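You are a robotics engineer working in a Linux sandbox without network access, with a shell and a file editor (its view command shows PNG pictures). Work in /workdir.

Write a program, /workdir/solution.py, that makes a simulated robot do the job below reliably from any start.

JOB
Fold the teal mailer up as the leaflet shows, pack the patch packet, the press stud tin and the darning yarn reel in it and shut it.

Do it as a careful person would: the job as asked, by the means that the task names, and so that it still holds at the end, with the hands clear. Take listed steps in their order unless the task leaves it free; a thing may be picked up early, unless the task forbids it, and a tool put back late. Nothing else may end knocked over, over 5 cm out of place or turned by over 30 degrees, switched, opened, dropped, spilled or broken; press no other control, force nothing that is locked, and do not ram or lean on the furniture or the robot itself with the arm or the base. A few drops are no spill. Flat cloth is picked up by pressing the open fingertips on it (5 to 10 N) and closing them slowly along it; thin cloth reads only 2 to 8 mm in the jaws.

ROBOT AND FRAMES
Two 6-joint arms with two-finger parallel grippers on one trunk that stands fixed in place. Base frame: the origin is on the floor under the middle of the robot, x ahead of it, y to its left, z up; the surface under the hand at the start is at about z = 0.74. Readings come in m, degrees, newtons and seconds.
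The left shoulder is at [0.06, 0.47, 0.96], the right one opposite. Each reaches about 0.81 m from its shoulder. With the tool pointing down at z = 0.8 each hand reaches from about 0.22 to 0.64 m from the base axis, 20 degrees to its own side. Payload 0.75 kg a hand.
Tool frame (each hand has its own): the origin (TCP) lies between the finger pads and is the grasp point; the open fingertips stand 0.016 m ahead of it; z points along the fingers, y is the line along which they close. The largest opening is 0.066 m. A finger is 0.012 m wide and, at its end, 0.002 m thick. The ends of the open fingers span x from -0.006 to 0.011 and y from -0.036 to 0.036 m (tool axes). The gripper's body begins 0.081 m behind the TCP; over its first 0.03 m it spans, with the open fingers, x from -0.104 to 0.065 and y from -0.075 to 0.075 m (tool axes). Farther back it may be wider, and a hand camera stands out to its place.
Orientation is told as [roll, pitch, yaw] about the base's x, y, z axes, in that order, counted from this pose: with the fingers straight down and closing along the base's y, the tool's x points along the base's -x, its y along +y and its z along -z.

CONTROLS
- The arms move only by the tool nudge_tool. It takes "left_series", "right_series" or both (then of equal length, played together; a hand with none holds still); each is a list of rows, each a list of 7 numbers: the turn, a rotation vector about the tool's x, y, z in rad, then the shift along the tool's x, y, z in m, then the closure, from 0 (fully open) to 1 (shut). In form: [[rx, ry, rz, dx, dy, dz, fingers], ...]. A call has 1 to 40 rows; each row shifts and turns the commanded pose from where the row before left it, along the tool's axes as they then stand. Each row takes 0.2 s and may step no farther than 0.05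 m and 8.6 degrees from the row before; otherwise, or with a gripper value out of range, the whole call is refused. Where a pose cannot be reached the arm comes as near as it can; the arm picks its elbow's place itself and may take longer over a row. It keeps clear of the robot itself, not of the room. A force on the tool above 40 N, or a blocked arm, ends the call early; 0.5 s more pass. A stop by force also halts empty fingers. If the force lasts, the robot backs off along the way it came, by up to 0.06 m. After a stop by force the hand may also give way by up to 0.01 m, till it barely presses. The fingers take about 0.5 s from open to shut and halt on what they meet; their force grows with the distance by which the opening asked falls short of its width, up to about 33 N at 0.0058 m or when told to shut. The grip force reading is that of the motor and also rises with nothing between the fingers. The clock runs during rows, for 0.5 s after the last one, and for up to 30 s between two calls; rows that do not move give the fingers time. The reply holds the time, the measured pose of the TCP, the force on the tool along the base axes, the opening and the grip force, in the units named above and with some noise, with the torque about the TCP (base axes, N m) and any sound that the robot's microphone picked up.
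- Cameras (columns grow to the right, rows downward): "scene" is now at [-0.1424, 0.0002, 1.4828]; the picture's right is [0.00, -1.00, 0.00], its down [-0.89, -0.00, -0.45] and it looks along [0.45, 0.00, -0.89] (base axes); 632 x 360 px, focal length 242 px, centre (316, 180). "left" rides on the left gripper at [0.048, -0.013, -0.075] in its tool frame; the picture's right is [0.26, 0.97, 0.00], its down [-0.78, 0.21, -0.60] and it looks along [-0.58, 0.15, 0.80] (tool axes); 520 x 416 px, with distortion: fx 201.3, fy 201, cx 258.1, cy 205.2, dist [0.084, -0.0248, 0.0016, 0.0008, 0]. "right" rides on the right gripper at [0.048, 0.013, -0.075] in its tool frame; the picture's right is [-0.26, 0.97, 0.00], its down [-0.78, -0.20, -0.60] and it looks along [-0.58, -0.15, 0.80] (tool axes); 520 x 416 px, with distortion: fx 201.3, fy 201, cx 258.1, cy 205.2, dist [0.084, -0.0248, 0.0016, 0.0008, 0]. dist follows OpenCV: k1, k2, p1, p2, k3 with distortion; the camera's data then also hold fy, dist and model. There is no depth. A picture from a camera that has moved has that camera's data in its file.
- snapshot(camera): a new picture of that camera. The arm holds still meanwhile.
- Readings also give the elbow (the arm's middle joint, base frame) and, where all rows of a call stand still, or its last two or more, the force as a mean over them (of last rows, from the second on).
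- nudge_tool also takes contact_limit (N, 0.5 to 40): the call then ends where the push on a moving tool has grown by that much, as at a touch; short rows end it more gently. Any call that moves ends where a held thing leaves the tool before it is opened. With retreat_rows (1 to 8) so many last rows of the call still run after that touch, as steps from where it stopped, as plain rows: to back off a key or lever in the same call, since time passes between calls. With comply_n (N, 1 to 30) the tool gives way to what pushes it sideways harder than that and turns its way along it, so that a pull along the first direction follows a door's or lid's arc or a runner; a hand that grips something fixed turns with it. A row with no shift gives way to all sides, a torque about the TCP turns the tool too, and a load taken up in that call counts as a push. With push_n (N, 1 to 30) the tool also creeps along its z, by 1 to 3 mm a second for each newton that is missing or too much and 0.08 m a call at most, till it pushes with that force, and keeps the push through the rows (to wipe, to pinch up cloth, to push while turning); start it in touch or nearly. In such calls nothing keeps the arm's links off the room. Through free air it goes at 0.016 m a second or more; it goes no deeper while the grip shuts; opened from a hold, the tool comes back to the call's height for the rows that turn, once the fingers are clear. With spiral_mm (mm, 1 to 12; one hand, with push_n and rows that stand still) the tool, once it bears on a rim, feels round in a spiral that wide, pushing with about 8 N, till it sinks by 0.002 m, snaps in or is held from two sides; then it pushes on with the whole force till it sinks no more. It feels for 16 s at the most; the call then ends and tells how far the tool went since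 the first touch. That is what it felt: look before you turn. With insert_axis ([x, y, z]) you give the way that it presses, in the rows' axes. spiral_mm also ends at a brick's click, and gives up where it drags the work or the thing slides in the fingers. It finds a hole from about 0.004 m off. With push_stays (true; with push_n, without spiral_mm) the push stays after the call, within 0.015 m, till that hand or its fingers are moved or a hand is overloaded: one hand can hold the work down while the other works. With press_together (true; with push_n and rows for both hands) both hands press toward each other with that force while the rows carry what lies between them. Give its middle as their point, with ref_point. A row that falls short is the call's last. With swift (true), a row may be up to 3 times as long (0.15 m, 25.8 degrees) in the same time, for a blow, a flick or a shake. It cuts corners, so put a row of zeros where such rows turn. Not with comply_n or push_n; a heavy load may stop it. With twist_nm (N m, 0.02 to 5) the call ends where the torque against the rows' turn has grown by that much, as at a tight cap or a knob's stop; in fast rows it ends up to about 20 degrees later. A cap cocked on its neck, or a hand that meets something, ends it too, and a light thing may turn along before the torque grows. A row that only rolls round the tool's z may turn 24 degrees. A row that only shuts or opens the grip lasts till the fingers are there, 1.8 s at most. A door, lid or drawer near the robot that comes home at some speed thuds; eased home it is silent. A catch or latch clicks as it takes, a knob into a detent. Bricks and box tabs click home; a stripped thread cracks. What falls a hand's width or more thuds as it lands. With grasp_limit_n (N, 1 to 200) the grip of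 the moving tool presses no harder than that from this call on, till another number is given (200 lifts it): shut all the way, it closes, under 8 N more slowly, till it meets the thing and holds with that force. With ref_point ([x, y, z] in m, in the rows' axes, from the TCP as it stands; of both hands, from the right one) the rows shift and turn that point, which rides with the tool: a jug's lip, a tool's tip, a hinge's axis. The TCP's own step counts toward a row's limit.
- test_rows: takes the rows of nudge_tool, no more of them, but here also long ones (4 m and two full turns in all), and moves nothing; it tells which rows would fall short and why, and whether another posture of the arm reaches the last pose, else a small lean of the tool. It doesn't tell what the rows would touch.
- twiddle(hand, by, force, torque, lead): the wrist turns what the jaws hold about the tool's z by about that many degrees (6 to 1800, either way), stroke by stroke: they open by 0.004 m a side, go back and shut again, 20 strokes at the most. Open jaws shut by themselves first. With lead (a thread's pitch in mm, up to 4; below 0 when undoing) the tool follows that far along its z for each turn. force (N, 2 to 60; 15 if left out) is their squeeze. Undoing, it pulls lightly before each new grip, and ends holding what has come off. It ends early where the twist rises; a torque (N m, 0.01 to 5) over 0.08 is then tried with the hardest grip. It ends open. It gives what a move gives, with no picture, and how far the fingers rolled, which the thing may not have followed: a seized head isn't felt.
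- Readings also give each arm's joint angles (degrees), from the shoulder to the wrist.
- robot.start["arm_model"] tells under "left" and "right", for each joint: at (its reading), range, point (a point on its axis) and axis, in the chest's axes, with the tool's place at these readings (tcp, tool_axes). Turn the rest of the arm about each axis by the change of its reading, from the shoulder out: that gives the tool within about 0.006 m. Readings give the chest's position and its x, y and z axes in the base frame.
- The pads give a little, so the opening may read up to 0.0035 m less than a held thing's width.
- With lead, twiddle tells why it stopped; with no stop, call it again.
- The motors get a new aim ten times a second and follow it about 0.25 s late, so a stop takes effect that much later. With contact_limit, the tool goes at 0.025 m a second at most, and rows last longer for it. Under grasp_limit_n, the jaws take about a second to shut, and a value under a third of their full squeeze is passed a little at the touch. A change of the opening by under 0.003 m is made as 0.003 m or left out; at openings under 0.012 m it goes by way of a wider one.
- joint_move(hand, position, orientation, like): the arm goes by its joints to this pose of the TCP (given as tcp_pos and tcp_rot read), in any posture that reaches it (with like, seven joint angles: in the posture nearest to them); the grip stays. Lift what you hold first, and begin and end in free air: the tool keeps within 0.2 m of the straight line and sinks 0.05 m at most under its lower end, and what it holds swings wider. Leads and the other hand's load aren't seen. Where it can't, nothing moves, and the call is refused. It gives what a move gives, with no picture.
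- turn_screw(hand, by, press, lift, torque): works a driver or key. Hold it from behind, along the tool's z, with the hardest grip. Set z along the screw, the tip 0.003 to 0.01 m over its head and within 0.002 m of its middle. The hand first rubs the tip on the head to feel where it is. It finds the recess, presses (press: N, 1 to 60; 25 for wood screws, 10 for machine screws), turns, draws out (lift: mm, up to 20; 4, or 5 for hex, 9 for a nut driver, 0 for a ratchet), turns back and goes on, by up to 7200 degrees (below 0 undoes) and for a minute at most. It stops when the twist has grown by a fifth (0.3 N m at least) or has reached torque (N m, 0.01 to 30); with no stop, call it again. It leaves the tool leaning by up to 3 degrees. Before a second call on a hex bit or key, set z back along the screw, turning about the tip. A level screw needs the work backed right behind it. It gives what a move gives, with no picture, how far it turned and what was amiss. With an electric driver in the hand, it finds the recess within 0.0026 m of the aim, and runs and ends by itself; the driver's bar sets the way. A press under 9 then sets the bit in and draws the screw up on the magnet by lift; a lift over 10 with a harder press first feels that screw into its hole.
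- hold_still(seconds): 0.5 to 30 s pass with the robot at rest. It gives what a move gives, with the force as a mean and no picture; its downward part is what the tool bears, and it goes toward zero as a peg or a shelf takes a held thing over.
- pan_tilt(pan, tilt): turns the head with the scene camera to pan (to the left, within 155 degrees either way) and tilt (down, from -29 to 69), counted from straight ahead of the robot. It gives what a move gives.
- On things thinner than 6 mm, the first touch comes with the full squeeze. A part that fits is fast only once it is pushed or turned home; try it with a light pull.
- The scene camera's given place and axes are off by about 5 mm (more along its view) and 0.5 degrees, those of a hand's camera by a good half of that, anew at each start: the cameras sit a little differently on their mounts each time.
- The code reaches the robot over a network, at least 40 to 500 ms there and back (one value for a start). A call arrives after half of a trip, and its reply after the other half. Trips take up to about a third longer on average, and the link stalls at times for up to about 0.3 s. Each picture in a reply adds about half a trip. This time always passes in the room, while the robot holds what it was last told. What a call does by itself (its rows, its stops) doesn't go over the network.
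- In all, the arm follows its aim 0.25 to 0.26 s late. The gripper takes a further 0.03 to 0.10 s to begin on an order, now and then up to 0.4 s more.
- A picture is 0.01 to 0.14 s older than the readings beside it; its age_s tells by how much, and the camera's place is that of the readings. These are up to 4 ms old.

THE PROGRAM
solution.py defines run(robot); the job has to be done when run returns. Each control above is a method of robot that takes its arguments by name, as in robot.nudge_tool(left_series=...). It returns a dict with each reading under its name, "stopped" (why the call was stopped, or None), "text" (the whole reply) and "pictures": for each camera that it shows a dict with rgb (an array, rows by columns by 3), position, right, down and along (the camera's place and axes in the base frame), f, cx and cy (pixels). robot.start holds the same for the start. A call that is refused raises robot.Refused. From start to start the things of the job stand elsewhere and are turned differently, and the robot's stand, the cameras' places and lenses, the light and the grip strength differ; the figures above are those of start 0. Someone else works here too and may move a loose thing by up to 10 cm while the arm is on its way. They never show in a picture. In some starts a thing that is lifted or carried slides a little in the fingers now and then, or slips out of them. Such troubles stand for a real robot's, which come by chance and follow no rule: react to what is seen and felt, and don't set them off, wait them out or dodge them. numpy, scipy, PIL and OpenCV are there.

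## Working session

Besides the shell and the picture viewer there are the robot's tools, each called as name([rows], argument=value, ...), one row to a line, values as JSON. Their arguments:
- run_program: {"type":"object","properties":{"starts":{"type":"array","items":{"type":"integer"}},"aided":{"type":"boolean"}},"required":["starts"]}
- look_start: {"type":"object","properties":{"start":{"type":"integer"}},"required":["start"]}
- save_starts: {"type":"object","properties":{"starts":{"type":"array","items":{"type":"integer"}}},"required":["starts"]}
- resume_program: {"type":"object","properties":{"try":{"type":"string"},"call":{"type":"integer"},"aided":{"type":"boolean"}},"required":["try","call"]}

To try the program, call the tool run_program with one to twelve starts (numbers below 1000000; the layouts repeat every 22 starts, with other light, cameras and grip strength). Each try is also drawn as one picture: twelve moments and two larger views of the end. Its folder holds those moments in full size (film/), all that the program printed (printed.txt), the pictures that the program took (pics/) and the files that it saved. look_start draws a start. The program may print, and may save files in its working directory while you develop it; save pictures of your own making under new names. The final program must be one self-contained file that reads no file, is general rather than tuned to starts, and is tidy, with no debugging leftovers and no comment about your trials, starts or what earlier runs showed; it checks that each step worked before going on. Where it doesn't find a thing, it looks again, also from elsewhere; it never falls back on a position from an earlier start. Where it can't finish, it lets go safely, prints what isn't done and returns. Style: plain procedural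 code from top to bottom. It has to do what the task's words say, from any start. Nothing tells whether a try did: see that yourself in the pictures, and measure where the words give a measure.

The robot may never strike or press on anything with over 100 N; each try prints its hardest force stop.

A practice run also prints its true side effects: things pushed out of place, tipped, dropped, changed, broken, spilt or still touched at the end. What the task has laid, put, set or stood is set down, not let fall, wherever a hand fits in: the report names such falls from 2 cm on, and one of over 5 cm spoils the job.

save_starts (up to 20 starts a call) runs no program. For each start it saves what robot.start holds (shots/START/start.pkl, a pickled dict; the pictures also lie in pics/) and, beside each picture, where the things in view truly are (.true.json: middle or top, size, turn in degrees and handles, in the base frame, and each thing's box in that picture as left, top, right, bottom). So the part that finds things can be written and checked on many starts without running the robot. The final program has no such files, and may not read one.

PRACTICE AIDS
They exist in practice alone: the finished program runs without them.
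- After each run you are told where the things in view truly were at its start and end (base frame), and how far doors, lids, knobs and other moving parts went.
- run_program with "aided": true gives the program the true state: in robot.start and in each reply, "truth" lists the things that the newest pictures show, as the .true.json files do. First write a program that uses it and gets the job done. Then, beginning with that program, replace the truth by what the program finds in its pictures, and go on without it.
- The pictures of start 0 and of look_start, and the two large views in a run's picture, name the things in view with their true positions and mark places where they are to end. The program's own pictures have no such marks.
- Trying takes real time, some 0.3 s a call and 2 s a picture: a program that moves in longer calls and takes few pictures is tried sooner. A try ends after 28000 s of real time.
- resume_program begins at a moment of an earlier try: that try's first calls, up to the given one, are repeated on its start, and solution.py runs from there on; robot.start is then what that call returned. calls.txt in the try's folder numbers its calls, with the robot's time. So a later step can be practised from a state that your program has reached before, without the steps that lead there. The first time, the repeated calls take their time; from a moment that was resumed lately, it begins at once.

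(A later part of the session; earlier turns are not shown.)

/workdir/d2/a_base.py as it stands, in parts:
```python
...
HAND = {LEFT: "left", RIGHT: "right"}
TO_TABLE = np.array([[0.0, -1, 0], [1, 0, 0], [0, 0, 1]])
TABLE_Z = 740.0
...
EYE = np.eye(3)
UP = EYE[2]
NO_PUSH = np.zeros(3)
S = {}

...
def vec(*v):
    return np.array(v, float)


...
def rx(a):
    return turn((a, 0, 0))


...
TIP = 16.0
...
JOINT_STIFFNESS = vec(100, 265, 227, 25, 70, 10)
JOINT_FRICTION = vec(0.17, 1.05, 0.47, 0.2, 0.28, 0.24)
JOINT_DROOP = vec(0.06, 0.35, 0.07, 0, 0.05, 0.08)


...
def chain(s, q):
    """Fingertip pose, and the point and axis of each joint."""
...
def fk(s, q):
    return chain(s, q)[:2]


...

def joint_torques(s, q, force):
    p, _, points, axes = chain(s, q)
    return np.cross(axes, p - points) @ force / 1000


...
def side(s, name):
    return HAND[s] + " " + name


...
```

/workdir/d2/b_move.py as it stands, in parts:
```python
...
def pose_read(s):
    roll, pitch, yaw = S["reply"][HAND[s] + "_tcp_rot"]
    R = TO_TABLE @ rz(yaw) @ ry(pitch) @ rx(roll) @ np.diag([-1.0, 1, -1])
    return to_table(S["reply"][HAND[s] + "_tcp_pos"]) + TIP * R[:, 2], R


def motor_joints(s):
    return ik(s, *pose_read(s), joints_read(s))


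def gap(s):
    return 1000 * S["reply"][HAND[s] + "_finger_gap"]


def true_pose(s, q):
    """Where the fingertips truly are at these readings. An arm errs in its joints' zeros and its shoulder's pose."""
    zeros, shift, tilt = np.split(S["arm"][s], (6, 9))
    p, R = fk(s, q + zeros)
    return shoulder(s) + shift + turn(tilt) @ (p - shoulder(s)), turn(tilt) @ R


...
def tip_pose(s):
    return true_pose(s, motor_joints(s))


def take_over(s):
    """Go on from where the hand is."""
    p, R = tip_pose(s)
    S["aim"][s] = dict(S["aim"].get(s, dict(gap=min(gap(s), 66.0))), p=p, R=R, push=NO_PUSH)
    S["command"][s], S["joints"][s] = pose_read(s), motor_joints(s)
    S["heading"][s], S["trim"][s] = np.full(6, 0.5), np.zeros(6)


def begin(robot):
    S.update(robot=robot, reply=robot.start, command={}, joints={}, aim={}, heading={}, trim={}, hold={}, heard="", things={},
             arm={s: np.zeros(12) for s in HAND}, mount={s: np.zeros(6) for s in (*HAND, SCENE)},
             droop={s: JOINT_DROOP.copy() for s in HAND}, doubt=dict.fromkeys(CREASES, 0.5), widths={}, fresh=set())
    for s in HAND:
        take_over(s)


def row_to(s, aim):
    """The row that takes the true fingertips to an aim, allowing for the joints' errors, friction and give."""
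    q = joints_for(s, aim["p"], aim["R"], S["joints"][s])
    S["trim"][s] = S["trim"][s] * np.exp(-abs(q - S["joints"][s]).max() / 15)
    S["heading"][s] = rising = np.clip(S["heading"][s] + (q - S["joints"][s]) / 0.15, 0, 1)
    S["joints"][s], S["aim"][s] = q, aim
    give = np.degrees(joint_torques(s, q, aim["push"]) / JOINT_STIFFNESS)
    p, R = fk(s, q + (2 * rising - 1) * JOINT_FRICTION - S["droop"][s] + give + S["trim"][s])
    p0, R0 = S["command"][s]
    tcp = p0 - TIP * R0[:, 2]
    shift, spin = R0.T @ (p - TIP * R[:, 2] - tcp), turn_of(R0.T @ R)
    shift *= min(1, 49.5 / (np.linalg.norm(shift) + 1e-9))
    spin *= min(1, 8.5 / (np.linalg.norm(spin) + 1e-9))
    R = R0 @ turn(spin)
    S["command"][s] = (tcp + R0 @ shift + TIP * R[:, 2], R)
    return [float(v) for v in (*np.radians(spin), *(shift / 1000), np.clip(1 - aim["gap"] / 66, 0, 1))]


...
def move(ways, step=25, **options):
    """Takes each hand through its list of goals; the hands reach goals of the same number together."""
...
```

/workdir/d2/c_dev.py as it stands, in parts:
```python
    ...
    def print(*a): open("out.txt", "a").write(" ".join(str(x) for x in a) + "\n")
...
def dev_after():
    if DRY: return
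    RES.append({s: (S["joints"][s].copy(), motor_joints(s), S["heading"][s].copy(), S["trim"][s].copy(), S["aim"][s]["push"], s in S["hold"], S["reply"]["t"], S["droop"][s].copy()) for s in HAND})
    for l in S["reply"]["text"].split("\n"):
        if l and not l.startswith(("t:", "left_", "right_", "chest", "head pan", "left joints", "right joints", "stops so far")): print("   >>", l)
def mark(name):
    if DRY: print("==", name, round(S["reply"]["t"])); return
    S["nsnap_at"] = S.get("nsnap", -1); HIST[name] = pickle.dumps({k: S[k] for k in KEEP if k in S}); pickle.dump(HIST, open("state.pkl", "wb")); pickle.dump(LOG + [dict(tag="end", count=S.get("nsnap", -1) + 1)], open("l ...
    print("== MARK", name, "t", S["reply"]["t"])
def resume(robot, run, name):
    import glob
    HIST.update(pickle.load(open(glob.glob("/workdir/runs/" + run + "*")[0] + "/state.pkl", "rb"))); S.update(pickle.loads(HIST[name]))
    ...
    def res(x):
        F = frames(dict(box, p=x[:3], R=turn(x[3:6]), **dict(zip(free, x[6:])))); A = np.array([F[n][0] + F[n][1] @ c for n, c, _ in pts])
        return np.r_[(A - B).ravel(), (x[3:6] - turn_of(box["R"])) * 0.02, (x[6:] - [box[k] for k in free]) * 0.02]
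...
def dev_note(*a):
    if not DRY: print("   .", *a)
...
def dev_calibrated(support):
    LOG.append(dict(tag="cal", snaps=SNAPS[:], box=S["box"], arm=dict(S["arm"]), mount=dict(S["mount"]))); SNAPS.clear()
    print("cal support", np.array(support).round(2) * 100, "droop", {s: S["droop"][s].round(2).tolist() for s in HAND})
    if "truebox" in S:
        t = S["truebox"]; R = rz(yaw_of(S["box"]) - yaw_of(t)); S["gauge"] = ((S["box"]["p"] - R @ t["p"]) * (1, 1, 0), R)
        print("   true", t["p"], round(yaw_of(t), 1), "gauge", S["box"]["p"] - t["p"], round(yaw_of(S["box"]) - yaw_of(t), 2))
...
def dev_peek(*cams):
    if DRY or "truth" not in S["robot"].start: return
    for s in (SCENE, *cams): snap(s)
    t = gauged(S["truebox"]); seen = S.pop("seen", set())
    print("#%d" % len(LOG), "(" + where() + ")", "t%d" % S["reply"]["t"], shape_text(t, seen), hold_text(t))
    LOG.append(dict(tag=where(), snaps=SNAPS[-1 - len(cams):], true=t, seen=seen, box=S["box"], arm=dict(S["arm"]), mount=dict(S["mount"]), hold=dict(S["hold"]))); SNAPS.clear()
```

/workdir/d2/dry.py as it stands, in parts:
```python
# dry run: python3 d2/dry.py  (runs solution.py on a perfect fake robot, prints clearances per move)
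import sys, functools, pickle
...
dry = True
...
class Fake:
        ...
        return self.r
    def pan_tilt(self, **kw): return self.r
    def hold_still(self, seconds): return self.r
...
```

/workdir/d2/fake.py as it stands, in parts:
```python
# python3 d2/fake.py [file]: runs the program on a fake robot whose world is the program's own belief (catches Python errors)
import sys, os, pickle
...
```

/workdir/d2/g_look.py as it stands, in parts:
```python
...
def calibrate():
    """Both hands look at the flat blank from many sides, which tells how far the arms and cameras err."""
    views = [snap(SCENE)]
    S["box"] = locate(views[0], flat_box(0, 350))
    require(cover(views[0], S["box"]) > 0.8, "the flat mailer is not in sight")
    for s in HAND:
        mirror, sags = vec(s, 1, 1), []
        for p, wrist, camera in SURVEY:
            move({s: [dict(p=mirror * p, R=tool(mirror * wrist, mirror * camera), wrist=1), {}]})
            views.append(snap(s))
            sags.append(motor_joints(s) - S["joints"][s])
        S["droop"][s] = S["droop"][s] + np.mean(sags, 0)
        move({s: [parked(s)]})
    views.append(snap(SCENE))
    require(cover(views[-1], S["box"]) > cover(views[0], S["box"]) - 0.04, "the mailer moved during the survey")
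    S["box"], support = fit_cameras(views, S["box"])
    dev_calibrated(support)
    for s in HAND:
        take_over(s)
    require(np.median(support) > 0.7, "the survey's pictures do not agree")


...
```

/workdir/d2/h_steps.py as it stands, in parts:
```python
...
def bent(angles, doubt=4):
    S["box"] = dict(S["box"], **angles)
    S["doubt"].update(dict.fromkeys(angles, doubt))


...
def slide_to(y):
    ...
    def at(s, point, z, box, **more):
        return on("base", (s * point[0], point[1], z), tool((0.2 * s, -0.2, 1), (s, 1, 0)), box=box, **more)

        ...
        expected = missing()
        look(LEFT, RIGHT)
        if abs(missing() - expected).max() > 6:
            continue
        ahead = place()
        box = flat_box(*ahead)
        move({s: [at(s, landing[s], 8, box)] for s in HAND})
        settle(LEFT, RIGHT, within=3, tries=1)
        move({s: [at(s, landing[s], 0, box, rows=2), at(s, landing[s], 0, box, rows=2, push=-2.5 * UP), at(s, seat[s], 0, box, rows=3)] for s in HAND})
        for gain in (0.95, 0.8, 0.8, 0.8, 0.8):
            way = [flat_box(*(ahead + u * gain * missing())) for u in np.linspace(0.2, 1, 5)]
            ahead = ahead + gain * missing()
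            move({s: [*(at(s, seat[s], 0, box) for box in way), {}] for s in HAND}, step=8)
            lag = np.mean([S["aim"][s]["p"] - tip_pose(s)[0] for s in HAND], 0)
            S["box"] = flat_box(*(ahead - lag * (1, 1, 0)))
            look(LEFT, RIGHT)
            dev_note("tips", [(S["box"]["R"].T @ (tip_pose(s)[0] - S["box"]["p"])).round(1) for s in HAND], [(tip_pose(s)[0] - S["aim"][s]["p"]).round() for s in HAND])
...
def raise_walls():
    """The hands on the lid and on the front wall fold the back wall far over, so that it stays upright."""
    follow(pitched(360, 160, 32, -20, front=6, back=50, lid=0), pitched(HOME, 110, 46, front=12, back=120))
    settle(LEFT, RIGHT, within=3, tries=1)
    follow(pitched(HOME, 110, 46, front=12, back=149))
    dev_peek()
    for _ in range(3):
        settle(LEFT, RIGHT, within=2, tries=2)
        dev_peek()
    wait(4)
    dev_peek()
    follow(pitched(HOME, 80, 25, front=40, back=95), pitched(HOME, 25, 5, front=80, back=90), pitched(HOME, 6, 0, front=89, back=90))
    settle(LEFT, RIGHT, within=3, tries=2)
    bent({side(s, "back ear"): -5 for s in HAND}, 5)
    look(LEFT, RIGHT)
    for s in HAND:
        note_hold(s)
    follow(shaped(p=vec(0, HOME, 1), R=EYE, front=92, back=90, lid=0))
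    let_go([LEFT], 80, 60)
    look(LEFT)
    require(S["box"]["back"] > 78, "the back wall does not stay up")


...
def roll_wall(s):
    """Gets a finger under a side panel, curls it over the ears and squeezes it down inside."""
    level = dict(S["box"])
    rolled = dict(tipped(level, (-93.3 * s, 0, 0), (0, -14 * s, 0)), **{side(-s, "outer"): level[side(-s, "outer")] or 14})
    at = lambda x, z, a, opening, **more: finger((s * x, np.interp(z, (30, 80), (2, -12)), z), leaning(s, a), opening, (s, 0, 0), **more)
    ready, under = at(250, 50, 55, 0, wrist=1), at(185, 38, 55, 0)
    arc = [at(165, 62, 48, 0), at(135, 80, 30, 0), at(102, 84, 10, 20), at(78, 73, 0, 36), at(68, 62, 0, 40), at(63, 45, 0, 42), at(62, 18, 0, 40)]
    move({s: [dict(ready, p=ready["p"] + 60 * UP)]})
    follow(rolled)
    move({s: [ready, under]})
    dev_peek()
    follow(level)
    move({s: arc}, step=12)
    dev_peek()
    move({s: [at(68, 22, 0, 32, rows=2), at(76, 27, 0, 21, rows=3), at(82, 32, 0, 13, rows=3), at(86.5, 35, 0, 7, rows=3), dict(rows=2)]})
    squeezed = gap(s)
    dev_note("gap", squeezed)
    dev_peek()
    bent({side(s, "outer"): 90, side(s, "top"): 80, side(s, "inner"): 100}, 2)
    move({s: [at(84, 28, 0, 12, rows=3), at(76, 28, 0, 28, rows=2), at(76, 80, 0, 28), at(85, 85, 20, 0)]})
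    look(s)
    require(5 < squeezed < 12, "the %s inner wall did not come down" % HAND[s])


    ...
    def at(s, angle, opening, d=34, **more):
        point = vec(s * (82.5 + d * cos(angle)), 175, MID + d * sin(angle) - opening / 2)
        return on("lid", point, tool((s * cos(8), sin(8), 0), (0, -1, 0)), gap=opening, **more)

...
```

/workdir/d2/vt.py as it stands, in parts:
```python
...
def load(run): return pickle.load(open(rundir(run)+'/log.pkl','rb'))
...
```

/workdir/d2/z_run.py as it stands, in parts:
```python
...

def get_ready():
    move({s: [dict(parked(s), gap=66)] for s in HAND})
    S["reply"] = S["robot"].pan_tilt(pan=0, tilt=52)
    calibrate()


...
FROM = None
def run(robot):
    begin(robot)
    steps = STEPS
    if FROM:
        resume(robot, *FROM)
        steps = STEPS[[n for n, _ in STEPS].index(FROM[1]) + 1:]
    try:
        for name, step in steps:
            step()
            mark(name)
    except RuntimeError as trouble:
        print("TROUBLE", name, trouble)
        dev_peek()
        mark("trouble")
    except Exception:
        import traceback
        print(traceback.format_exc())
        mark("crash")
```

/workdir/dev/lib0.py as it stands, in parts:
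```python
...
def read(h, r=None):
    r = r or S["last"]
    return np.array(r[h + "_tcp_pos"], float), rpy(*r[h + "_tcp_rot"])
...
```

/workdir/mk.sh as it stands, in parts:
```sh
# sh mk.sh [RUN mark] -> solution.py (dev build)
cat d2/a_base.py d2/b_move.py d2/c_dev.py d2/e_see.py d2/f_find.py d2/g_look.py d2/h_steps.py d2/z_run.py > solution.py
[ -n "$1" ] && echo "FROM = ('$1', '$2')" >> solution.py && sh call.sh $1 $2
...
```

View /workdir/v/a.png

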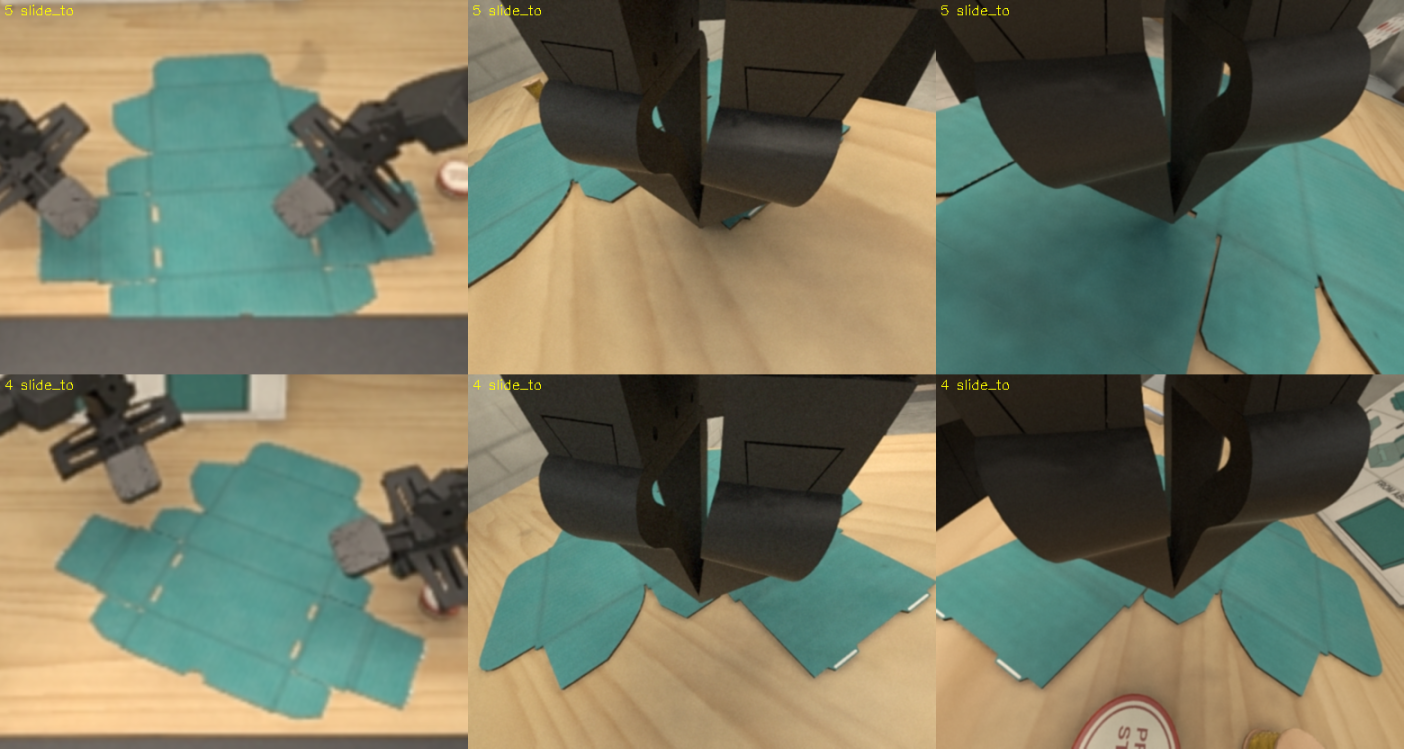

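```bash
cd /workdir && cat > /tmp/fr2.py <<'EOF'
import pickle, glob, numpy as np, sys
np.set_printoptions(precision=2, suppress=True, linewidth=200)
R=pickle.load(open(glob.glob('/workdir/runs/'+sys.argv[1]+'*')[0]+'/res.pkl','rb'))
for r in R:
    if float(sys.argv[2])<r[1][6]<float(sys.argv[3]):
        for s in (-1,1):
            q,m,h,tr,push,hold,t,dr=r[s]
            print('%.0f'%t,s,'q',q.round(),'err',m-q,'h',h.round(1),'trim',tr[:3],'push',push[2])
print(R[-1][-1][7],R[-1][1][7])
EOF
python3 /tmp/fr2.py 039_start13 103 140;  python3 /tmp/fr2.py 039_start6 74 98
```

```text
103 -1 q [ 26.  -9. 113.  12.  72. -10.] err [-0.09 -0.74 -0.01 -0.31  0.01 -0.  ] h [0. 0. 0. 1. 1. 0.] trim [0. 0. 0.] push 0.0
103 1 q [ 27. -10. 113.   8.  72. -12.] err [-0.16 -0.56 -0.41 -0.22  0.19  0.25] h [0.5 0.5 0.5 0.5 0.5 0.5] trim [0. 0. 0.] push 0.0
108 -1 q [  40.   62.   38.   13.   66. -121.] err [ 0.04  0.28 -0.87 -0.79  0.38  0.51] h [1. 1. 0. 0. 1. 0.] trim [0. 0. 0.] push 0.0
108 1 q [ 36.  17. 125. -14.  24. -62.] err [-0.31 -1.78 -0.44  0.33  1.39 -0.5 ] h [0.5 1.  1.  0.  0.  0. ] trim [0. 0. 0.] push 0.0
111 -1 q [  40.   65.   38.   13.   62. -121.] err [ 0.07  0.32 -0.54 -0.64  0.62  0.16] h [1. 1. 1. 1. 0. 0.] trim [0. 0. 0.] push 0.0
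111 1 q [ 36.  23. 125. -18.  17. -58.] err [-0.34 -1.89 -0.43 -0.03  1.05  0.01] h [0.5 1.  1.  0.  0.  1. ] trim [0. 0. 0.] push 0.0
112 -1 q [  40.   65.   38.   13.   62. -121.] err [ 0.1   0.39 -0.53 -0.64  0.53  0.17] h [1. 1. 1. 1. 0. 0.] trim [0. 0. 0.] push 0.0
112 1 q [ 36.  23. 125. -18.  17. -58.] err [-0.3   0.02  0.25 -0.06 -0.58  0.28] h [1.  1.  1.  0.2 0.  1. ] trim [0.   1.85 0.42] push 0.0
115 -1 q [  42.   64.   44.   13.   58. -121.] err [-0.54  0.64 -1.32 -1.16  0.49  0.52] h [1.  0.  1.  0.5 0.  1. ] trim [0. 0. 0.] push -2.5
115 1 q [ 38.  25. 124. -21.  17. -53.] err [-0.73 -0.2  -0.08  1.26  0.41 -1.58] h [1. 1. 0. 0. 1. 1.] trim [0.   1.34 0.3 ] push -2.5
121 -1 q [ 47.  31. 111.   4.  21. -86.] err [-0.11  0.1  -0.25 -1.15  0.31  0.32] h [1. 0. 1. 0. 0. 1.] trim [0. 0. 0.] push -2.5
121 1 q [ 48.  29. 116.  -6.  20. -81.] err [-0.47 -1.11 -0.19 -1.1   0.94  0.74] h [1. 1. 0. 1. 1. 0.] trim [0.   0.2  0.05] push -2.5
125 -1 q [ 39.  10. 118.   7.  35. -97.] err [-0.02 -0.48 -0.11 -0.6   0.05  0.29] h [0. 0. 1. 1. 1. 0.] trim [0. 0. 0.] push 0.0
125 1 q [ 40.   7. 121.  -1.  36. -95.] err [-0.04 -1.66 -0.43 -0.49  0.98  0.35] h [0. 0. 1. 1. 1. 0.] trim [0.   0.04 0.01] push 0.0
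128 -1 q [ 49.  31.  99.   0.  34. -76.] err [-0.39 -0.4   0.04 -0.41  0.01 -0.6 ] h [1. 1. 0. 0. 1. 1.] trim [0. 0. 0.] push 0.0
128 1 q [  35.   23.  114.    6.   28. -111.] err [-0.07 -1.68 -0.36 -0.86  0.56  1.41] h [0. 1. 0. 1. 0. 0.] trim [0.   0.01 0.  ] push 0.0
131 -1 q [ 49.  35. 100.  -1.  29. -75.] err [-0.14 -0.17 -0.25 -0.87  0.19  0.38] h [1. 1. 1. 0. 0. 1.] trim [0. 0. 0.] push 0.0
131 1 q [  35.   28.  115.    8.   22. -113.] err [-0.33 -1.62 -0.56 -1.39  0.8   1.63] h [0. 1. 1. 1. 0. 0.] trim [0.   0.01 0.  ] push 0.0
132 -1 q [ 49.  35. 100.  -1.  29. -75.] err [ 0.05  0.08  0.1  -1.12 -0.07  0.54] h [1. 1. 1. 1. 0. 0.] trim [0.13 0.16 0.23] push 0.0
132 1 q [  35.   28.  115.    8.   22. -113.] err [-0.4   0.11  0.05  1.16 -0.26 -1.52] h [1. 1. 1. 1. 0. 0.] trim [0.   1.59 0.55] push 0.0
134 -1 q [ 51.  37.  99.  -2.  28. -72.] err [-0.59  0.08 -0.05 -1.35 -0.03  0.34] h [1. 1. 0. 0. 1. 1.] trim [0.1  0.12 0.18] push -2.5
134 1 q [  37.   29.  116.    7.   20. -111.] err [-0.4  -0.07  0.06  0.05  0.02 -0.23] h [1. 0. 1. 0. 0. 1.] trim [0.   1.2  0.41] push -2.5
137 -1 q [ 48.  30. 113.   2.  20. -83.] err [-0.01  0.09 -0.22 -1.41  0.3   1.31] h [0. 0. 1. 1. 0. 0.] trim [0.04 0.05 0.07] push -2.5
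137 1 q [ 48.  29. 116.  -5.  20. -84.] err [-0.46 -0.9  -0.55 -1.41  1.34  1.23] h [1. 1. 0. 0. 1. 1.] trim [0.   0.2  0.07] push -2.5
[ 0.01  0.28  0.22  0.42  0.09 -0.21] [ 0.04  0.7  -0.06 -0.68 -0.05  0.4 ]
81 -1 q [ 42.  34.  93.  -1.  37. -99.] err [-0.49 -0.42 -0.02 -0.71 -0.06  0.17] h [1. 1. 0. 0. 0. 0.] trim [0. 0. 0.] push 0.0
81 1 q [ 38.  28. 104.   1.  31. -99.] err [-0.39 -1.2  -0.74 -1.25  1.    0.59] h [1. 1. 0. 0. 0. 0.] trim [0. 0. 0.] push 0.0
84 -1 q [ 42.  39.  93.  -1.  32. -99.] err [-0.42 -0.2  -0.13 -0.65 -0.13  0.01] h [0.5 1.  1.  1.  0.  0. ] trim [0. 0. 0.] push 0.0
84 1 q [  38.   33.  105.    2.   26. -100.] err [-0.35 -1.33 -0.39 -0.82  0.67  0.48] h [0.9 1.  1.  1.  0.  0. ] trim [0. 0. 0.] push 0.0
85 -1 q [ 42.  39.  93.  -1.  32. -99.] err [-0.14  0.17 -0.14 -0.59  0.16  0.61] h [1.  1.  1.  1.  0.9 0. ] trim [0.   0.2  0.12] push 0.0
85 1 q [  38.   33.  105.    2.   26. -100.] err [-0.05 -0.    0.15 -0.54 -0.16  0.38] h [0.9 1.  1.  1.  0.  0. ] trim [0.35 1.33 0.39] push 0.0
87 -1 q [ 44.  40.  94.  -2.  31. -97.] err [-0.61  0.18 -0.4  -0.12  0.42 -0.06] h [1. 0. 1. 0. 0. 1.] trim [0.   0.16 0.1 ] push -2.5
87 1 q [ 39.  34. 105.   1.  24. -97.] err [-0.1  -0.03 -0.12 -0.92  0.48  0.91] h [1. 0. 1. 0. 0. 1.] trim [0.27 1.02 0.3 ] push -2.5
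91 -1 q [ 49.  31. 113.  -6.  21. -86.] err [-0.45  0.18 -0.49 -0.87  0.56  0.3 ] h [1. 0. 1. 0. 0. 1.] trim [0.   0.04 0.03] push -2.5
91 1 q [ 49.  30. 114.  -4.  20. -85.] err [-0.34 -0.33 -0.42 -2.06  0.64  1.77] h [1. 0. 1. 0. 0. 1.] trim [0.12 0.46 0.13] push -2.5
94 -1 q [ 50.  29. 116.  -6.  19. -87.] err [-0.28  0.17 -0.36 -1.8   0.34  1.72] h [1. 0. 1. 1. 0. 0.] trim [0.   0.04 0.02] push -2.5
94 1 q [ 52.  29. 115.  -8.  19. -77.] err [-0.44 -0.31 -0.5  -1.61  0.83  1.26] h [1. 0. 1. 0. 0. 1.] trim [0.07 0.27 0.08] push -2.5
97 -1 q [ 49.  28. 118.  -2.  19. -94.] err [-0.52  0.33 -0.62 -1.68  0.31  1.43] h [0. 0. 1. 1. 0. 0.] trim [0.   0.02 0.01] push -2.5
97 1 q [ 55.  29. 117. -13.  19. -66.] err [-0.5  -0.8  -0.25 -2.43  0.9   1.9 ] h [1.  0.  1.  0.  0.1 1. ] trim [0.03 0.12 0.04] push -2.5
[ 0.01  0.38  0.06  0.18  0.02 -0.03] [0.09 0.48 0.05 0.04 0.08 0.07]
```

```bash
cd /workdir && cat > /tmp/fr3.py <<'EOF'
import pickle, glob, numpy as np, sys
exec(open('/workdir/d2/a_base.py').read())
np.set_printoptions(precision=2, suppress=True, linewidth=220)
FR=np.array((0.17, 1.05, 0.47, 0.2, 0.28, 0.24))
def jac(s,q):
    p,R,pts,ax=chain(s,q); return np.vstack([np.radians(np.cross(ax,vec(300*s,350,200)-pts)).T, ax.T])
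for d in sorted(glob.glob('/workdir/runs/039*')):
    R=pickle.load(open(d+'/res.pkl','rb')); print(d)
    for s in (-1,1):
        seen=set(); U=[]
        for r in [r[s] for r in R if r[s][6]<73.5 and not r[s][5]]:
            k=tuple(r[0].round(3))
            if k not in seen: seen.add(k); U.append(r)
        A=[];b=[]
        for r in U:
            q=r[0]; H=2*r[2]-1; e=r[1]-q-r[3]+r[7]-H*FR
            A.append(np.hstack([np.linalg.inv(jac(s,q)),np.eye(6),-np.diag(H)])); b.append(e)
        A=np.vstack(A); b=np.concatenate(b); x=np.linalg.lstsq(A,b,rcond=None)[0]
        print(s,'G',x[:6],'droop',x[6:12],'fric',x[12:],'sd',(b-A@x).reshape(-1,6).std(0))
EOF
python3 /tmp/fr3.py; python3 - <<'EOF'
import pickle
for n in (6,13,4):
    s=pickle.load(open('/workdir/shots/%d/start.pkl'%n,'rb')); print([ (s[h+'_tcp_pos'],s[h+'_tcp_rot']) for h in ('left','right')])
EOF
```

```text
/workdir/runs/039_start13
-1 G [ 0.23  0.31  5.95  0.76 -1.21  0.14] droop [ 0.09  1.33  0.19  0.07  0.04 -0.08] fric [0.14 1.04 0.46 0.3  0.14 0.25] sd [0.06 0.23 0.17 0.22 0.21 0.19]
1 G [-0.29  0.54  2.19  0.69 -0.27  0.08] droop [-0.09  0.84  0.02  0.03  0.04  0.09] fric [0.18 1.1  0.47 0.13 0.24 0.16] sd [0.1  0.21 0.16 0.17 0.12 0.17]
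/workdir/runs/039_start4
-1 G [ 0.35  0.58  7.55  0.85 -1.11  0.01] droop [ 0.03  1.59  0.12  0.26 -0.16 -0.05] fric [0.13 0.97 0.49 0.26 0.3  0.15] sd [0.12 0.25 0.14 0.14 0.1  0.17]
1 G [-1.08  1.86  3.02  0.7  -0.01  0.  ] droop [-0.07  0.78  0.27  0.22  0.01 -0.18] fric [0.22 0.95 0.49 0.22 0.27 0.19] sd [0.1  0.21 0.14 0.17 0.19 0.14]
/workdir/runs/039_start6
-1 G [ 0.42  0.57  5.05  0.47 -0.93  0.3 ] droop [ 0.13  1.12  0.26 -0.22 -0.14  0.06] fric [0.16 1.06 0.48 0.23 0.17 0.04] sd [0.14 0.34 0.17 0.16 0.18 0.19]
1 G [-1.53  2.67  4.38  0.98  0.54  0.26] droop [0.05 0.85 0.68 0.47 0.01 0.01] fric [0.2  1.01 0.68 0.25 0.34 0.12] sd [0.14 0.4  0.23 0.17 0.23 0.32]
[([0.3372, 0.109, 1.0414], [0.6, 0.4, 0.0]), ([0.3203, -0.1522, 1.0179], [-0.6, 0.4, 0.0])]
[([0.2885, 0.0308, 1.0741], [0.7, 0.4, -0.1]), ([0.4286, -0.3952, 1.0599], [-0.2, 0.6, 0.1])]
[([0.2856, 0.0548, 1.0705], [0.7, 0.3, 0.0]), ([0.4087, -0.3125, 0.977], [-0.2, 0.5, 0.1])]
```

```bash
cd /workdir && cat > /tmp/fr4.py <<'EOF'
import pickle, glob, numpy as np, sys
exec(open('/workdir/d2/a_base.py').read())
np.set_printoptions(precision=2, suppress=True, linewidth=220)
FR=np.array((0.17, 1.05, 0.47, 0.2, 0.28, 0.24))
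def jac(s,q):
    p,R,pts,ax=chain(s,q); return np.vstack([np.radians(np.cross(ax,vec(300*s,350,200)-pts)).T, ax.T])
def grav(s,q):
    p,R,pts,ax=chain(s,q); out=[]
    for c,n in ((pts[0]+0.75*(pts[2]-pts[0]),2),((pts[2]+pts[3])/2,3),(pts[3]+100*R[:,2],6)):
        t=np.cross(ax,c-pts)@(-9.81*UP)/1000; t[n:]=0; out.append(t)
    return np.array(out).T
D=[]
for d in sorted(glob.glob('/workdir/runs/03[789]*')):
    R=pickle.load(open(d+'/res.pkl','rb'))
    for s in (-1,1):
        seen=set(); U=[]
        for r in [r[s] for r in R if r[s][6]<73.5 and not r[s][5]]:
            k=tuple(r[0].round(3))
            if k not in seen: seen.add(k); U.append(r)
        D.append((d,s,U))
def design(mode):
    A=[];b=[]
    for n,(d,s,U) in enumerate(D):
        for r in U:
            q=r[0]; H=2*r[2]-1; e=r[1]-q-r[3]+r[7]-H*FR; G=np.zeros((6,6*len(D))); G[:,6*n:6*n+6]=np.linalg.inv(jac(s,q))
            g=grav(s,q); tau=g@(0.79,0.74,0.96)
            if mode==0: F=np.hstack([np.diag(tau),-np.diag(H)])
            if mode==1: F=np.hstack([np.diag(tau),-np.diag(H),-np.diag(H*abs(tau))])
            if mode==2: F=np.hstack([np.diag(tau),-np.diag(H),np.eye(6)])
            if mode==3: F=np.hstack([np.diag(tau),-np.diag(H),np.diag(g[:,2])])
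            A.append(np.hstack([F,G])); b.append(e)
    return np.vstack(A),np.concatenate(b),F.shape[1]
for mode in range(4):
    A,b,k=design(mode); x=np.linalg.lstsq(A,b,rcond=1e-6)[0]; r=(b-A@x).reshape(-1,6)
    print(mode,x[:k].reshape(-1,6).round(3).tolist(),'sd',r.std(0),'mad',np.median(abs(r),0))
    if mode==0:
        print(x[k:].reshape(-1,6)[-6:]); print(r[-22:])
EOF
python3 /tmp/fr4.py
```

```text
0 [[-0.0, 0.161, 0.089, 0.42, 0.117, 0.0], [0.174, 1.144, 0.527, 0.197, 0.229, 0.213]] sd [0.1  0.21 0.19 0.17 0.21 0.24] mad [0.06 0.14 0.12 0.11 0.14 0.14]
[[ 0.91  0.18  5.19  0.66 -1.23  0.11]
 [-0.56  1.42  4.6   1.02  0.09 -0.07]
 [ 1.11  0.53  5.32  0.57 -1.16  0.1 ]
 [-1.04  1.77  5.08  0.85  0.41 -0.13]
 [ 0.93  0.54  5.25  0.63 -0.91  0.09]
 [-1.53  1.    5.19  0.85  0.88  0.14]]
[[ 0.04 -0.02 -0.03 -0.1   0.11 -0.21]
 [-0.1   0.04  0.09  0.07 -0.17 -0.44]
 [ 0.1  -0.22  0.01  0.01 -0.06 -0.23]
 [-0.29  0.36 -0.13 -0.03 -0.48 -0.23]
 [ 0.02 -0.03  0.06 -0.19 -0.06  0.05]
 [ 0.14 -0.29  0.11  0.26 -0.25 -0.05]
 [-0.03 -0.18  0.1  -0.02 -0.07 -0.01]
 [-0.02 -0.01 -0.17 -0.08  0.    0.15]
 [ 0.22  0.39 -0.4  -0.29  0.11  0.46]
 [-0.01  0.38  0.02 -0.17 -0.37  0.03]
 [-0.16 -0.14  0.16  0.29 -0.05 -0.43]
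 [ 0.04 -0.32  0.02  0.01  0.27 -0.01]
 [ 0.22 -0.33  0.22  0.06  0.13  0.35]
 [ 0.05  0.44  0.06  0.01  0.29  0.16]
 [ 0.05  0.31 -0.27 -0.12  0.29  0.42]
 [ 0.02  0.18 -0.48  0.12 -0.1   0.29]
 [-0.04  0.25 -0.01  0.33  0.07  0.02]
 [-0.03 -0.18  0.02 -0.02 -0.11  0.18]
 [ 0.17  0.07  0.16 -0.14 -0.01  0.28]
 [-0.08  0.26  0.26  0.03 -0.23  0.06]
 [-0.31 -0.13 -0.08  0.28  0.28 -0.85]
 [-0.05 -0.71  0.76  0.17 -0.28  0.  ]]
1 [[-0.0, 0.161, 0.106, 0.368, 0.147, -0.0], [0.172, 0.375, 0.363, 0.188, 0.23, 0.217], [-0.0, 0.106, 0.058, 0.047, 0.05, -0.0]] sd [0.1  0.17 0.19 0.17 0.21 0.24] mad [0.07 0.1  0.11 0.11 0.14 0.14]
2 [[-0.0, 0.16, 0.122, 0.448, 0.018, 0.0], [0.173, 1.154, 0.542, 0.2, 0.23, 0.221], [0.046, 0.073, -0.073, 0.142, -0.033, -0.08]] sd [0.1  0.21 0.19 0.17 0.21 0.24] mad [0.07 0.13 0.13 0.11 0.15 0.15]
3 [[-0.0, 0.099, 0.21, 0.208, 0.067, 0.0], [0.175, 1.141, 0.521, 0.202, 0.225, 0.222], [0.0, 0.119, -0.164, 0.216, 0.07, -0.0]] sd [0.1  0.21 0.19 0.17 0.2  0.24] mad [0.06 0.14 0.11 0.11 0.14 0.14]
```

```bash
cd /workdir && python3 - <<'EOF'
import re
def sub(f, a, b, n=1):
    t=open(f).read(); assert t.count(a)>=1, (f,a); open(f,'w').write(t.replace(a,b) if n==0 else t.replace(a,b,n))
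sub('d2/a_base.py', '''JOINT_FRICTION = vec(0.17, 1.05, 0.47, 0.2, 0.28, 0.24)
JOINT_DROOP = vec(0.06, 0.35, 0.07, 0, 0.05, 0.08)
''', '''JOINT_FRICTION = vec(0.17, 0.38, 0.36, 0.19, 0.23, 0.22)
FRICTION_PER_NM = vec(0, 0.106, 0.058, 0.05, 0.05, 0)
SAG_PER_NM = vec(0, 0.161, 0.106, 0.37, 0.147, 0)
''')
sub('d2/a_base.py', '''def joint_torques(s, q, force):
    p, _, points, axes = chain(s, q)
    return np.cross(axes, p - points) @ force / 1000
''', '''def lead(s, q, rising, push):
    """How far the joints' command has to lie beyond q to make up for their friction, the arm's weight and a push."""
    p, R, points, axes = chain(s, q)
    torques = lambda at, force, joints: np.cross(axes, at - points) @ force * (np.arange(6) < joints) / 1000
    weight = (torques(0.25 * points[0] + 0.75 * points[2], -7.7 * UP, 2) + torques((points[2] + points[3]) / 2, -7.3 * UP, 3)
              + torques(points[3] + 100 * R[:, 2], -9.4 * UP, 6))
    friction = JOINT_FRICTION + FRICTION_PER_NM * abs(weight)
    return (2 * rising - 1) * friction - SAG_PER_NM * weight + np.degrees(torques(p, push, 6) / JOINT_STIFFNESS)
''')
sub('d2/b_move.py', '''def take_over(s):
    """Go on from where the hand is."""
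    p, R = tip_pose(s)
    S["aim"][s] = dict(S["aim"].get(s, dict(gap=min(gap(s), 66.0))), p=p, R=R, push=NO_PUSH)
    S["command"][s], S["joints"][s] = pose_read(s), motor_joints(s)
    S["heading"][s], S["trim"][s] = np.full(6, 0.5), np.zeros(6)
''', '''def take_over(s):
    """Goes on from where the hand is; a joint move to that place makes the robot's commanded pose known."""
    q, (p, R) = motor_joints(s), tip_pose(s)
    S["aim"][s] = dict(S["aim"].get(s, dict(gap=min(gap(s), 66.0))), p=p, R=R, push=NO_PUSH)
    S["joints"][s], S["heading"][s], S["trim"][s] = q, np.full(6, 0.5), np.zeros(6)
    p, R = S["command"][s] = fk(s, q + lead(s, q, 0.5, NO_PUSH))
    position = (p - TIP * R[:, 2] + TABLE_Z * UP) @ TO_TABLE / 1000
    orientation = Rotation.from_matrix(TO_TABLE.T @ R @ DOWNWARD).as_euler("xyz", degrees=True)
    try:
        S["reply"] = S["robot"].joint_move(hand=HAND[s], position=position.tolist(), orientation=orientation.tolist(),
                                           like=S["reply"][HAND[s] + "_joint angles"])
        dev_after()
    except S["robot"].Refused as e:
        dev_note("REFUSED", e)
        S["command"][s] = pose_read(s)
''')
sub('d2/b_move.py', 'rx(roll) @ np.diag([-1.0, 1, -1])', 'rx(roll) @ DOWNWARD')
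sub('d2/a_base.py', 'UP = EYE[2]\n', 'UP = EYE[2]\nDOWNWARD = np.diag([-1.0, 1, -1])\n')
sub('d2/b_move.py', '''             droop={s: JOINT_DROOP.copy() for s in HAND}, doubt''', '''             doubt''')
sub('d2/b_move.py', '''widths={}, fresh=set())
    for s in HAND:
        take_over(s)
''', '''widths={}, fresh=set())
''')
sub('d2/b_move.py', '''    give = np.degrees(joint_torques(s, q, aim["push"]) / JOINT_STIFFNESS)
    p, R = fk(s, q + (2 * rising - 1) * JOINT_FRICTION - S["droop"][s] + give + S["trim"][s])
''', '''    p, R = fk(s, q + lead(s, q, rising, aim["push"]) + S["trim"][s])
''')
sub('d2/g_look.py', '''        mirror, sags = vec(s, 1, 1), []''', '''        mirror = vec(s, 1, 1)''')
sub('d2/g_look.py', '''            sags.append(motor_joints(s) - S["joints"][s])
        S["droop"][s] = S["droop"][s] + np.mean(sags, 0)
''', '')
sub('d2/g_look.py', '''    for s in HAND:
        take_over(s)
''', '''    for s in HAND:
        S["aim"][s]["p"], S["aim"][s]["R"] = true_pose(s, S["joints"][s])
''')
sub('d2/c_dev.py', ', S["reply"]["t"], S["droop"][s].copy())', ', S["reply"]["t"])')
sub('d2/c_dev.py', ', "droop", {s: S["droop"][s].round(2).tolist() for s in HAND})', ')')
sub('d2/z_run.py', '''def get_ready():
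''', '''def get_ready():
    for s in HAND:
        take_over(s)
''')
sub('d2/z_run.py', '''        resume(robot, *FROM)
''', '''        resume(robot, *FROM)
        if FROM[0] < "040":
            for s in HAND: take_over(s)
''')
sub('d2/h_steps.py', 'push=-2.5 * UP', 'push=-3.5 * UP')
sub('d2/h_steps.py', '''    dev_peek()
    bent({side(s, "outer"): 90, side(s, "top"): 80''', '''    dev_peek()
    move({s: [at(86.5, 30, 0, 7, rows=4, push=-12 * UP), dict(rows=2)]})
    dev_note("gap", gap(s), tip_pose(s)[0] - S["aim"][s]["p"], S["reply"][HAND[s] + "_ft_force"], S["reply"][HAND[s] + "_grip_force"])
    dev_peek()
    bent({side(s, "outer"): 90, side(s, "top"): 80''')
sub('d2/h_steps.py', '''at(84, 28, 0, 12, rows=3), at(76, 28, 0, 28, rows=2)''', '''at(84, 28, 0, 12, rows=3, push=NO_PUSH), at(76, 28, 0, 28, rows=2)''')
for f in ('d2/dry.py','d2/fake.py'):
    sub(f, '''    def pan_tilt(self''', '''    def joint_move(self, **kw): return self.r
    def pan_tilt(self''')
EOF
sh mk.sh && time python3 d2/fake.py | tail -5; sh mk.sh 039_start6 sq2
```

```text
   . find darning yarn reel 0 0.91 [218. 500.   0.] 0
   . find darning yarn reel 1 0.65 [220. 501.   0.] 0
   . darning yarn reel gap 32.7 yaw -15.0
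#83 press_lid t425 p [  1.5 325.    0.7] r [ 0.7 -1.4  6.3] front=78 back=91 lid=90 tuck=90 Lwing=90 Rwing=90 ERR [-0.8  0.3 -0.6] [-0.7  1.3  0.8]  n 162
== MARK shut t 425.8000000000008
236
real	0m29.322s
user	0m31.547s
sys	0m0.374s
```

resume_program(try="039_start6", call=236, aided=true)

```text
start 6: the program ran to its end; ended at 542 s after 137 calls; force stops 0; side effects: none; picture: runs/040_start6/film.png
truly, at the start (base frame, m): teal mailer middle [0.371, -0.022, 0.741], turned -92.0 degrees; patch packet middle [0.523, 0.274, 0.749], turned 18.0 degrees; teal mailer inside top [0.375, -0.022, 0.743], turned -92.0 degrees; press stud tin middle [0.378, -0.311, 0.75], turned -125.0 degrees; darning yarn reel middle [0.505, -0.221, 0.755], turned -123.0 degrees; teal mailer right front ear middle [0.286, -0.133, 0.741], turned to -0.0 degrees (shut 90.0, open 0.0); teal mailer right outer wall middle [0.367, -0.144, 0.741], turned to -0.0 degrees (shut 90.0, open 0.0); teal mailer right wall top middle [0.367, -0.176, 0.741], turned to 0.0 degrees (shut 90.0, open 0.0); teal mailer right inner wall middle [0.366, -0.208, 0.741], turned to 0.0 degrees (shut 90.0, open 0.0); teal mailer left outer wall middle [0.375, 0.101, 0.741], turned to -0.0 degrees (shut 90.0, open 0.0); teal mailer left front ear middle [0.293, 0.094, 0.741], turned to -0.0 degrees (shut 90.0, open 0.0); teal mailer left wall top middle [0.376, 0.133, 0.741], turned to 0.0 degrees (shut 90.0, open 0.0); teal mailer right back ear middle [0.449, -0.138, 0.741], turned to 0.0 degrees (shut 90.0, open 0.0); teal mailer front wall middle [0.288, -0.019, 0.741], turned to 0.0 degrees (shut 90.0, open 0.0); teal mailer left inner wall middle [0.377, 0.165, 0.741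], turned to 0.0 degrees (shut 90.0, open 0.0); teal mailer left back ear middle [0.456, 0.09, 0.741], turned to 0.0 degrees (shut 90.0, open 0.0)
truly, at the end (base frame, m): teal mailer middle [0.39, 0.016, 0.741], turned -83.0 degrees; patch packet middle [0.391, 0.057, 0.752], turned 6.0 degrees; teal mailer inside top [0.394, 0.016, 0.743], turned -83.0 degrees; press stud tin middle [0.416, -0.021, 0.753], turned -74.0 degrees; darning yarn reel middle [0.374, 0.009, 0.758], turned -117.0 degrees; teal mailer right lid wing middle [0.431, -0.06, 0.851], turned to 95.7 degrees (shut 90.0, open 0.0); teal mailer left lid wing middle [0.41, 0.099, 0.851], turned to 94.2 degrees (shut 90.0, open 0.0); teal mailer right back ear middle [0.433, -0.071, 0.77], turned to 87.5 degrees (shut 90.0, open 0.0); teal mailer right inner wall middle [0.404, -0.092, 0.806], turned to 64.5 degrees (shut 90.0, open 0.0); teal mailer right wall top middle [0.407, -0.116, 0.788], turned to 36.7 degrees (shut 90.0, open 0.0); teal mailer left wall top middle [0.378, 0.105, 0.8], turned to 81.1 degrees (shut 90.0, open 0.0); teal mailer right outer wall middle [0.405, -0.097, 0.763], turned to 47.6 degrees (shut 90.0, open 0.0); teal mailer lid middle [0.442, 0.022, 0.852], turned to 5.5 degrees (shut 90.0, open 0.0); teal mailer left outer wall middle [0.378, 0.108, 0.771], turned to 89.6 degrees (shut 90.0, open 0.0); teal mailer left inner wall middle [0.379, 0.101, 0.772], turned to 98.1 degrees (shut 90.0, open 0.0); teal mailer back wall middle [0.444, 0.023, 0.771], turned to 88.5 degrees (shut 90.0, open 0.0)
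truly, parts that move: teal mailer right front ear turns from 90 (shut) to 0 (open) degrees: -0 at the start, -1.5 to 161.9 on the way, 85.1 at the end; teal mailer right outer wall turns from 90 (shut) to 0 (open) degrees: -0 at the start, -0.6 to 90.2 on the way, 47.6 at the end; teal mailer right wall top turns from 90 (shut) to 0 (open) degrees: 0 at the start, 0 to 70.8 on the way, 36.7 at the end; teal mailer right inner wall turns from 90 (shut) to 0 (open) degrees: 0 at the start, 0 to 114.3 on the way, 64.5 at the end; teal mailer left outer wall turns from 90 (shut) to 0 (open) degrees: -0 at the start, -0.6 to 90 on the way, 89.6 at the end; teal mailer left front ear turns from 90 (shut) to 0 (open) degrees: -0 at the start, -0 to 160.6 on the way, 89.4 at the end; teal mailer left wall top turns from 90 (shut) to 0 (open) degrees: 0 at the start, 0 to 97 on the way, 81.1 at the end; teal mailer right back ear turns from 90 (shut) to 0 (open) degrees: 0 at the start, -0.4 to 152.1 on the way, 87.5 at the end
```

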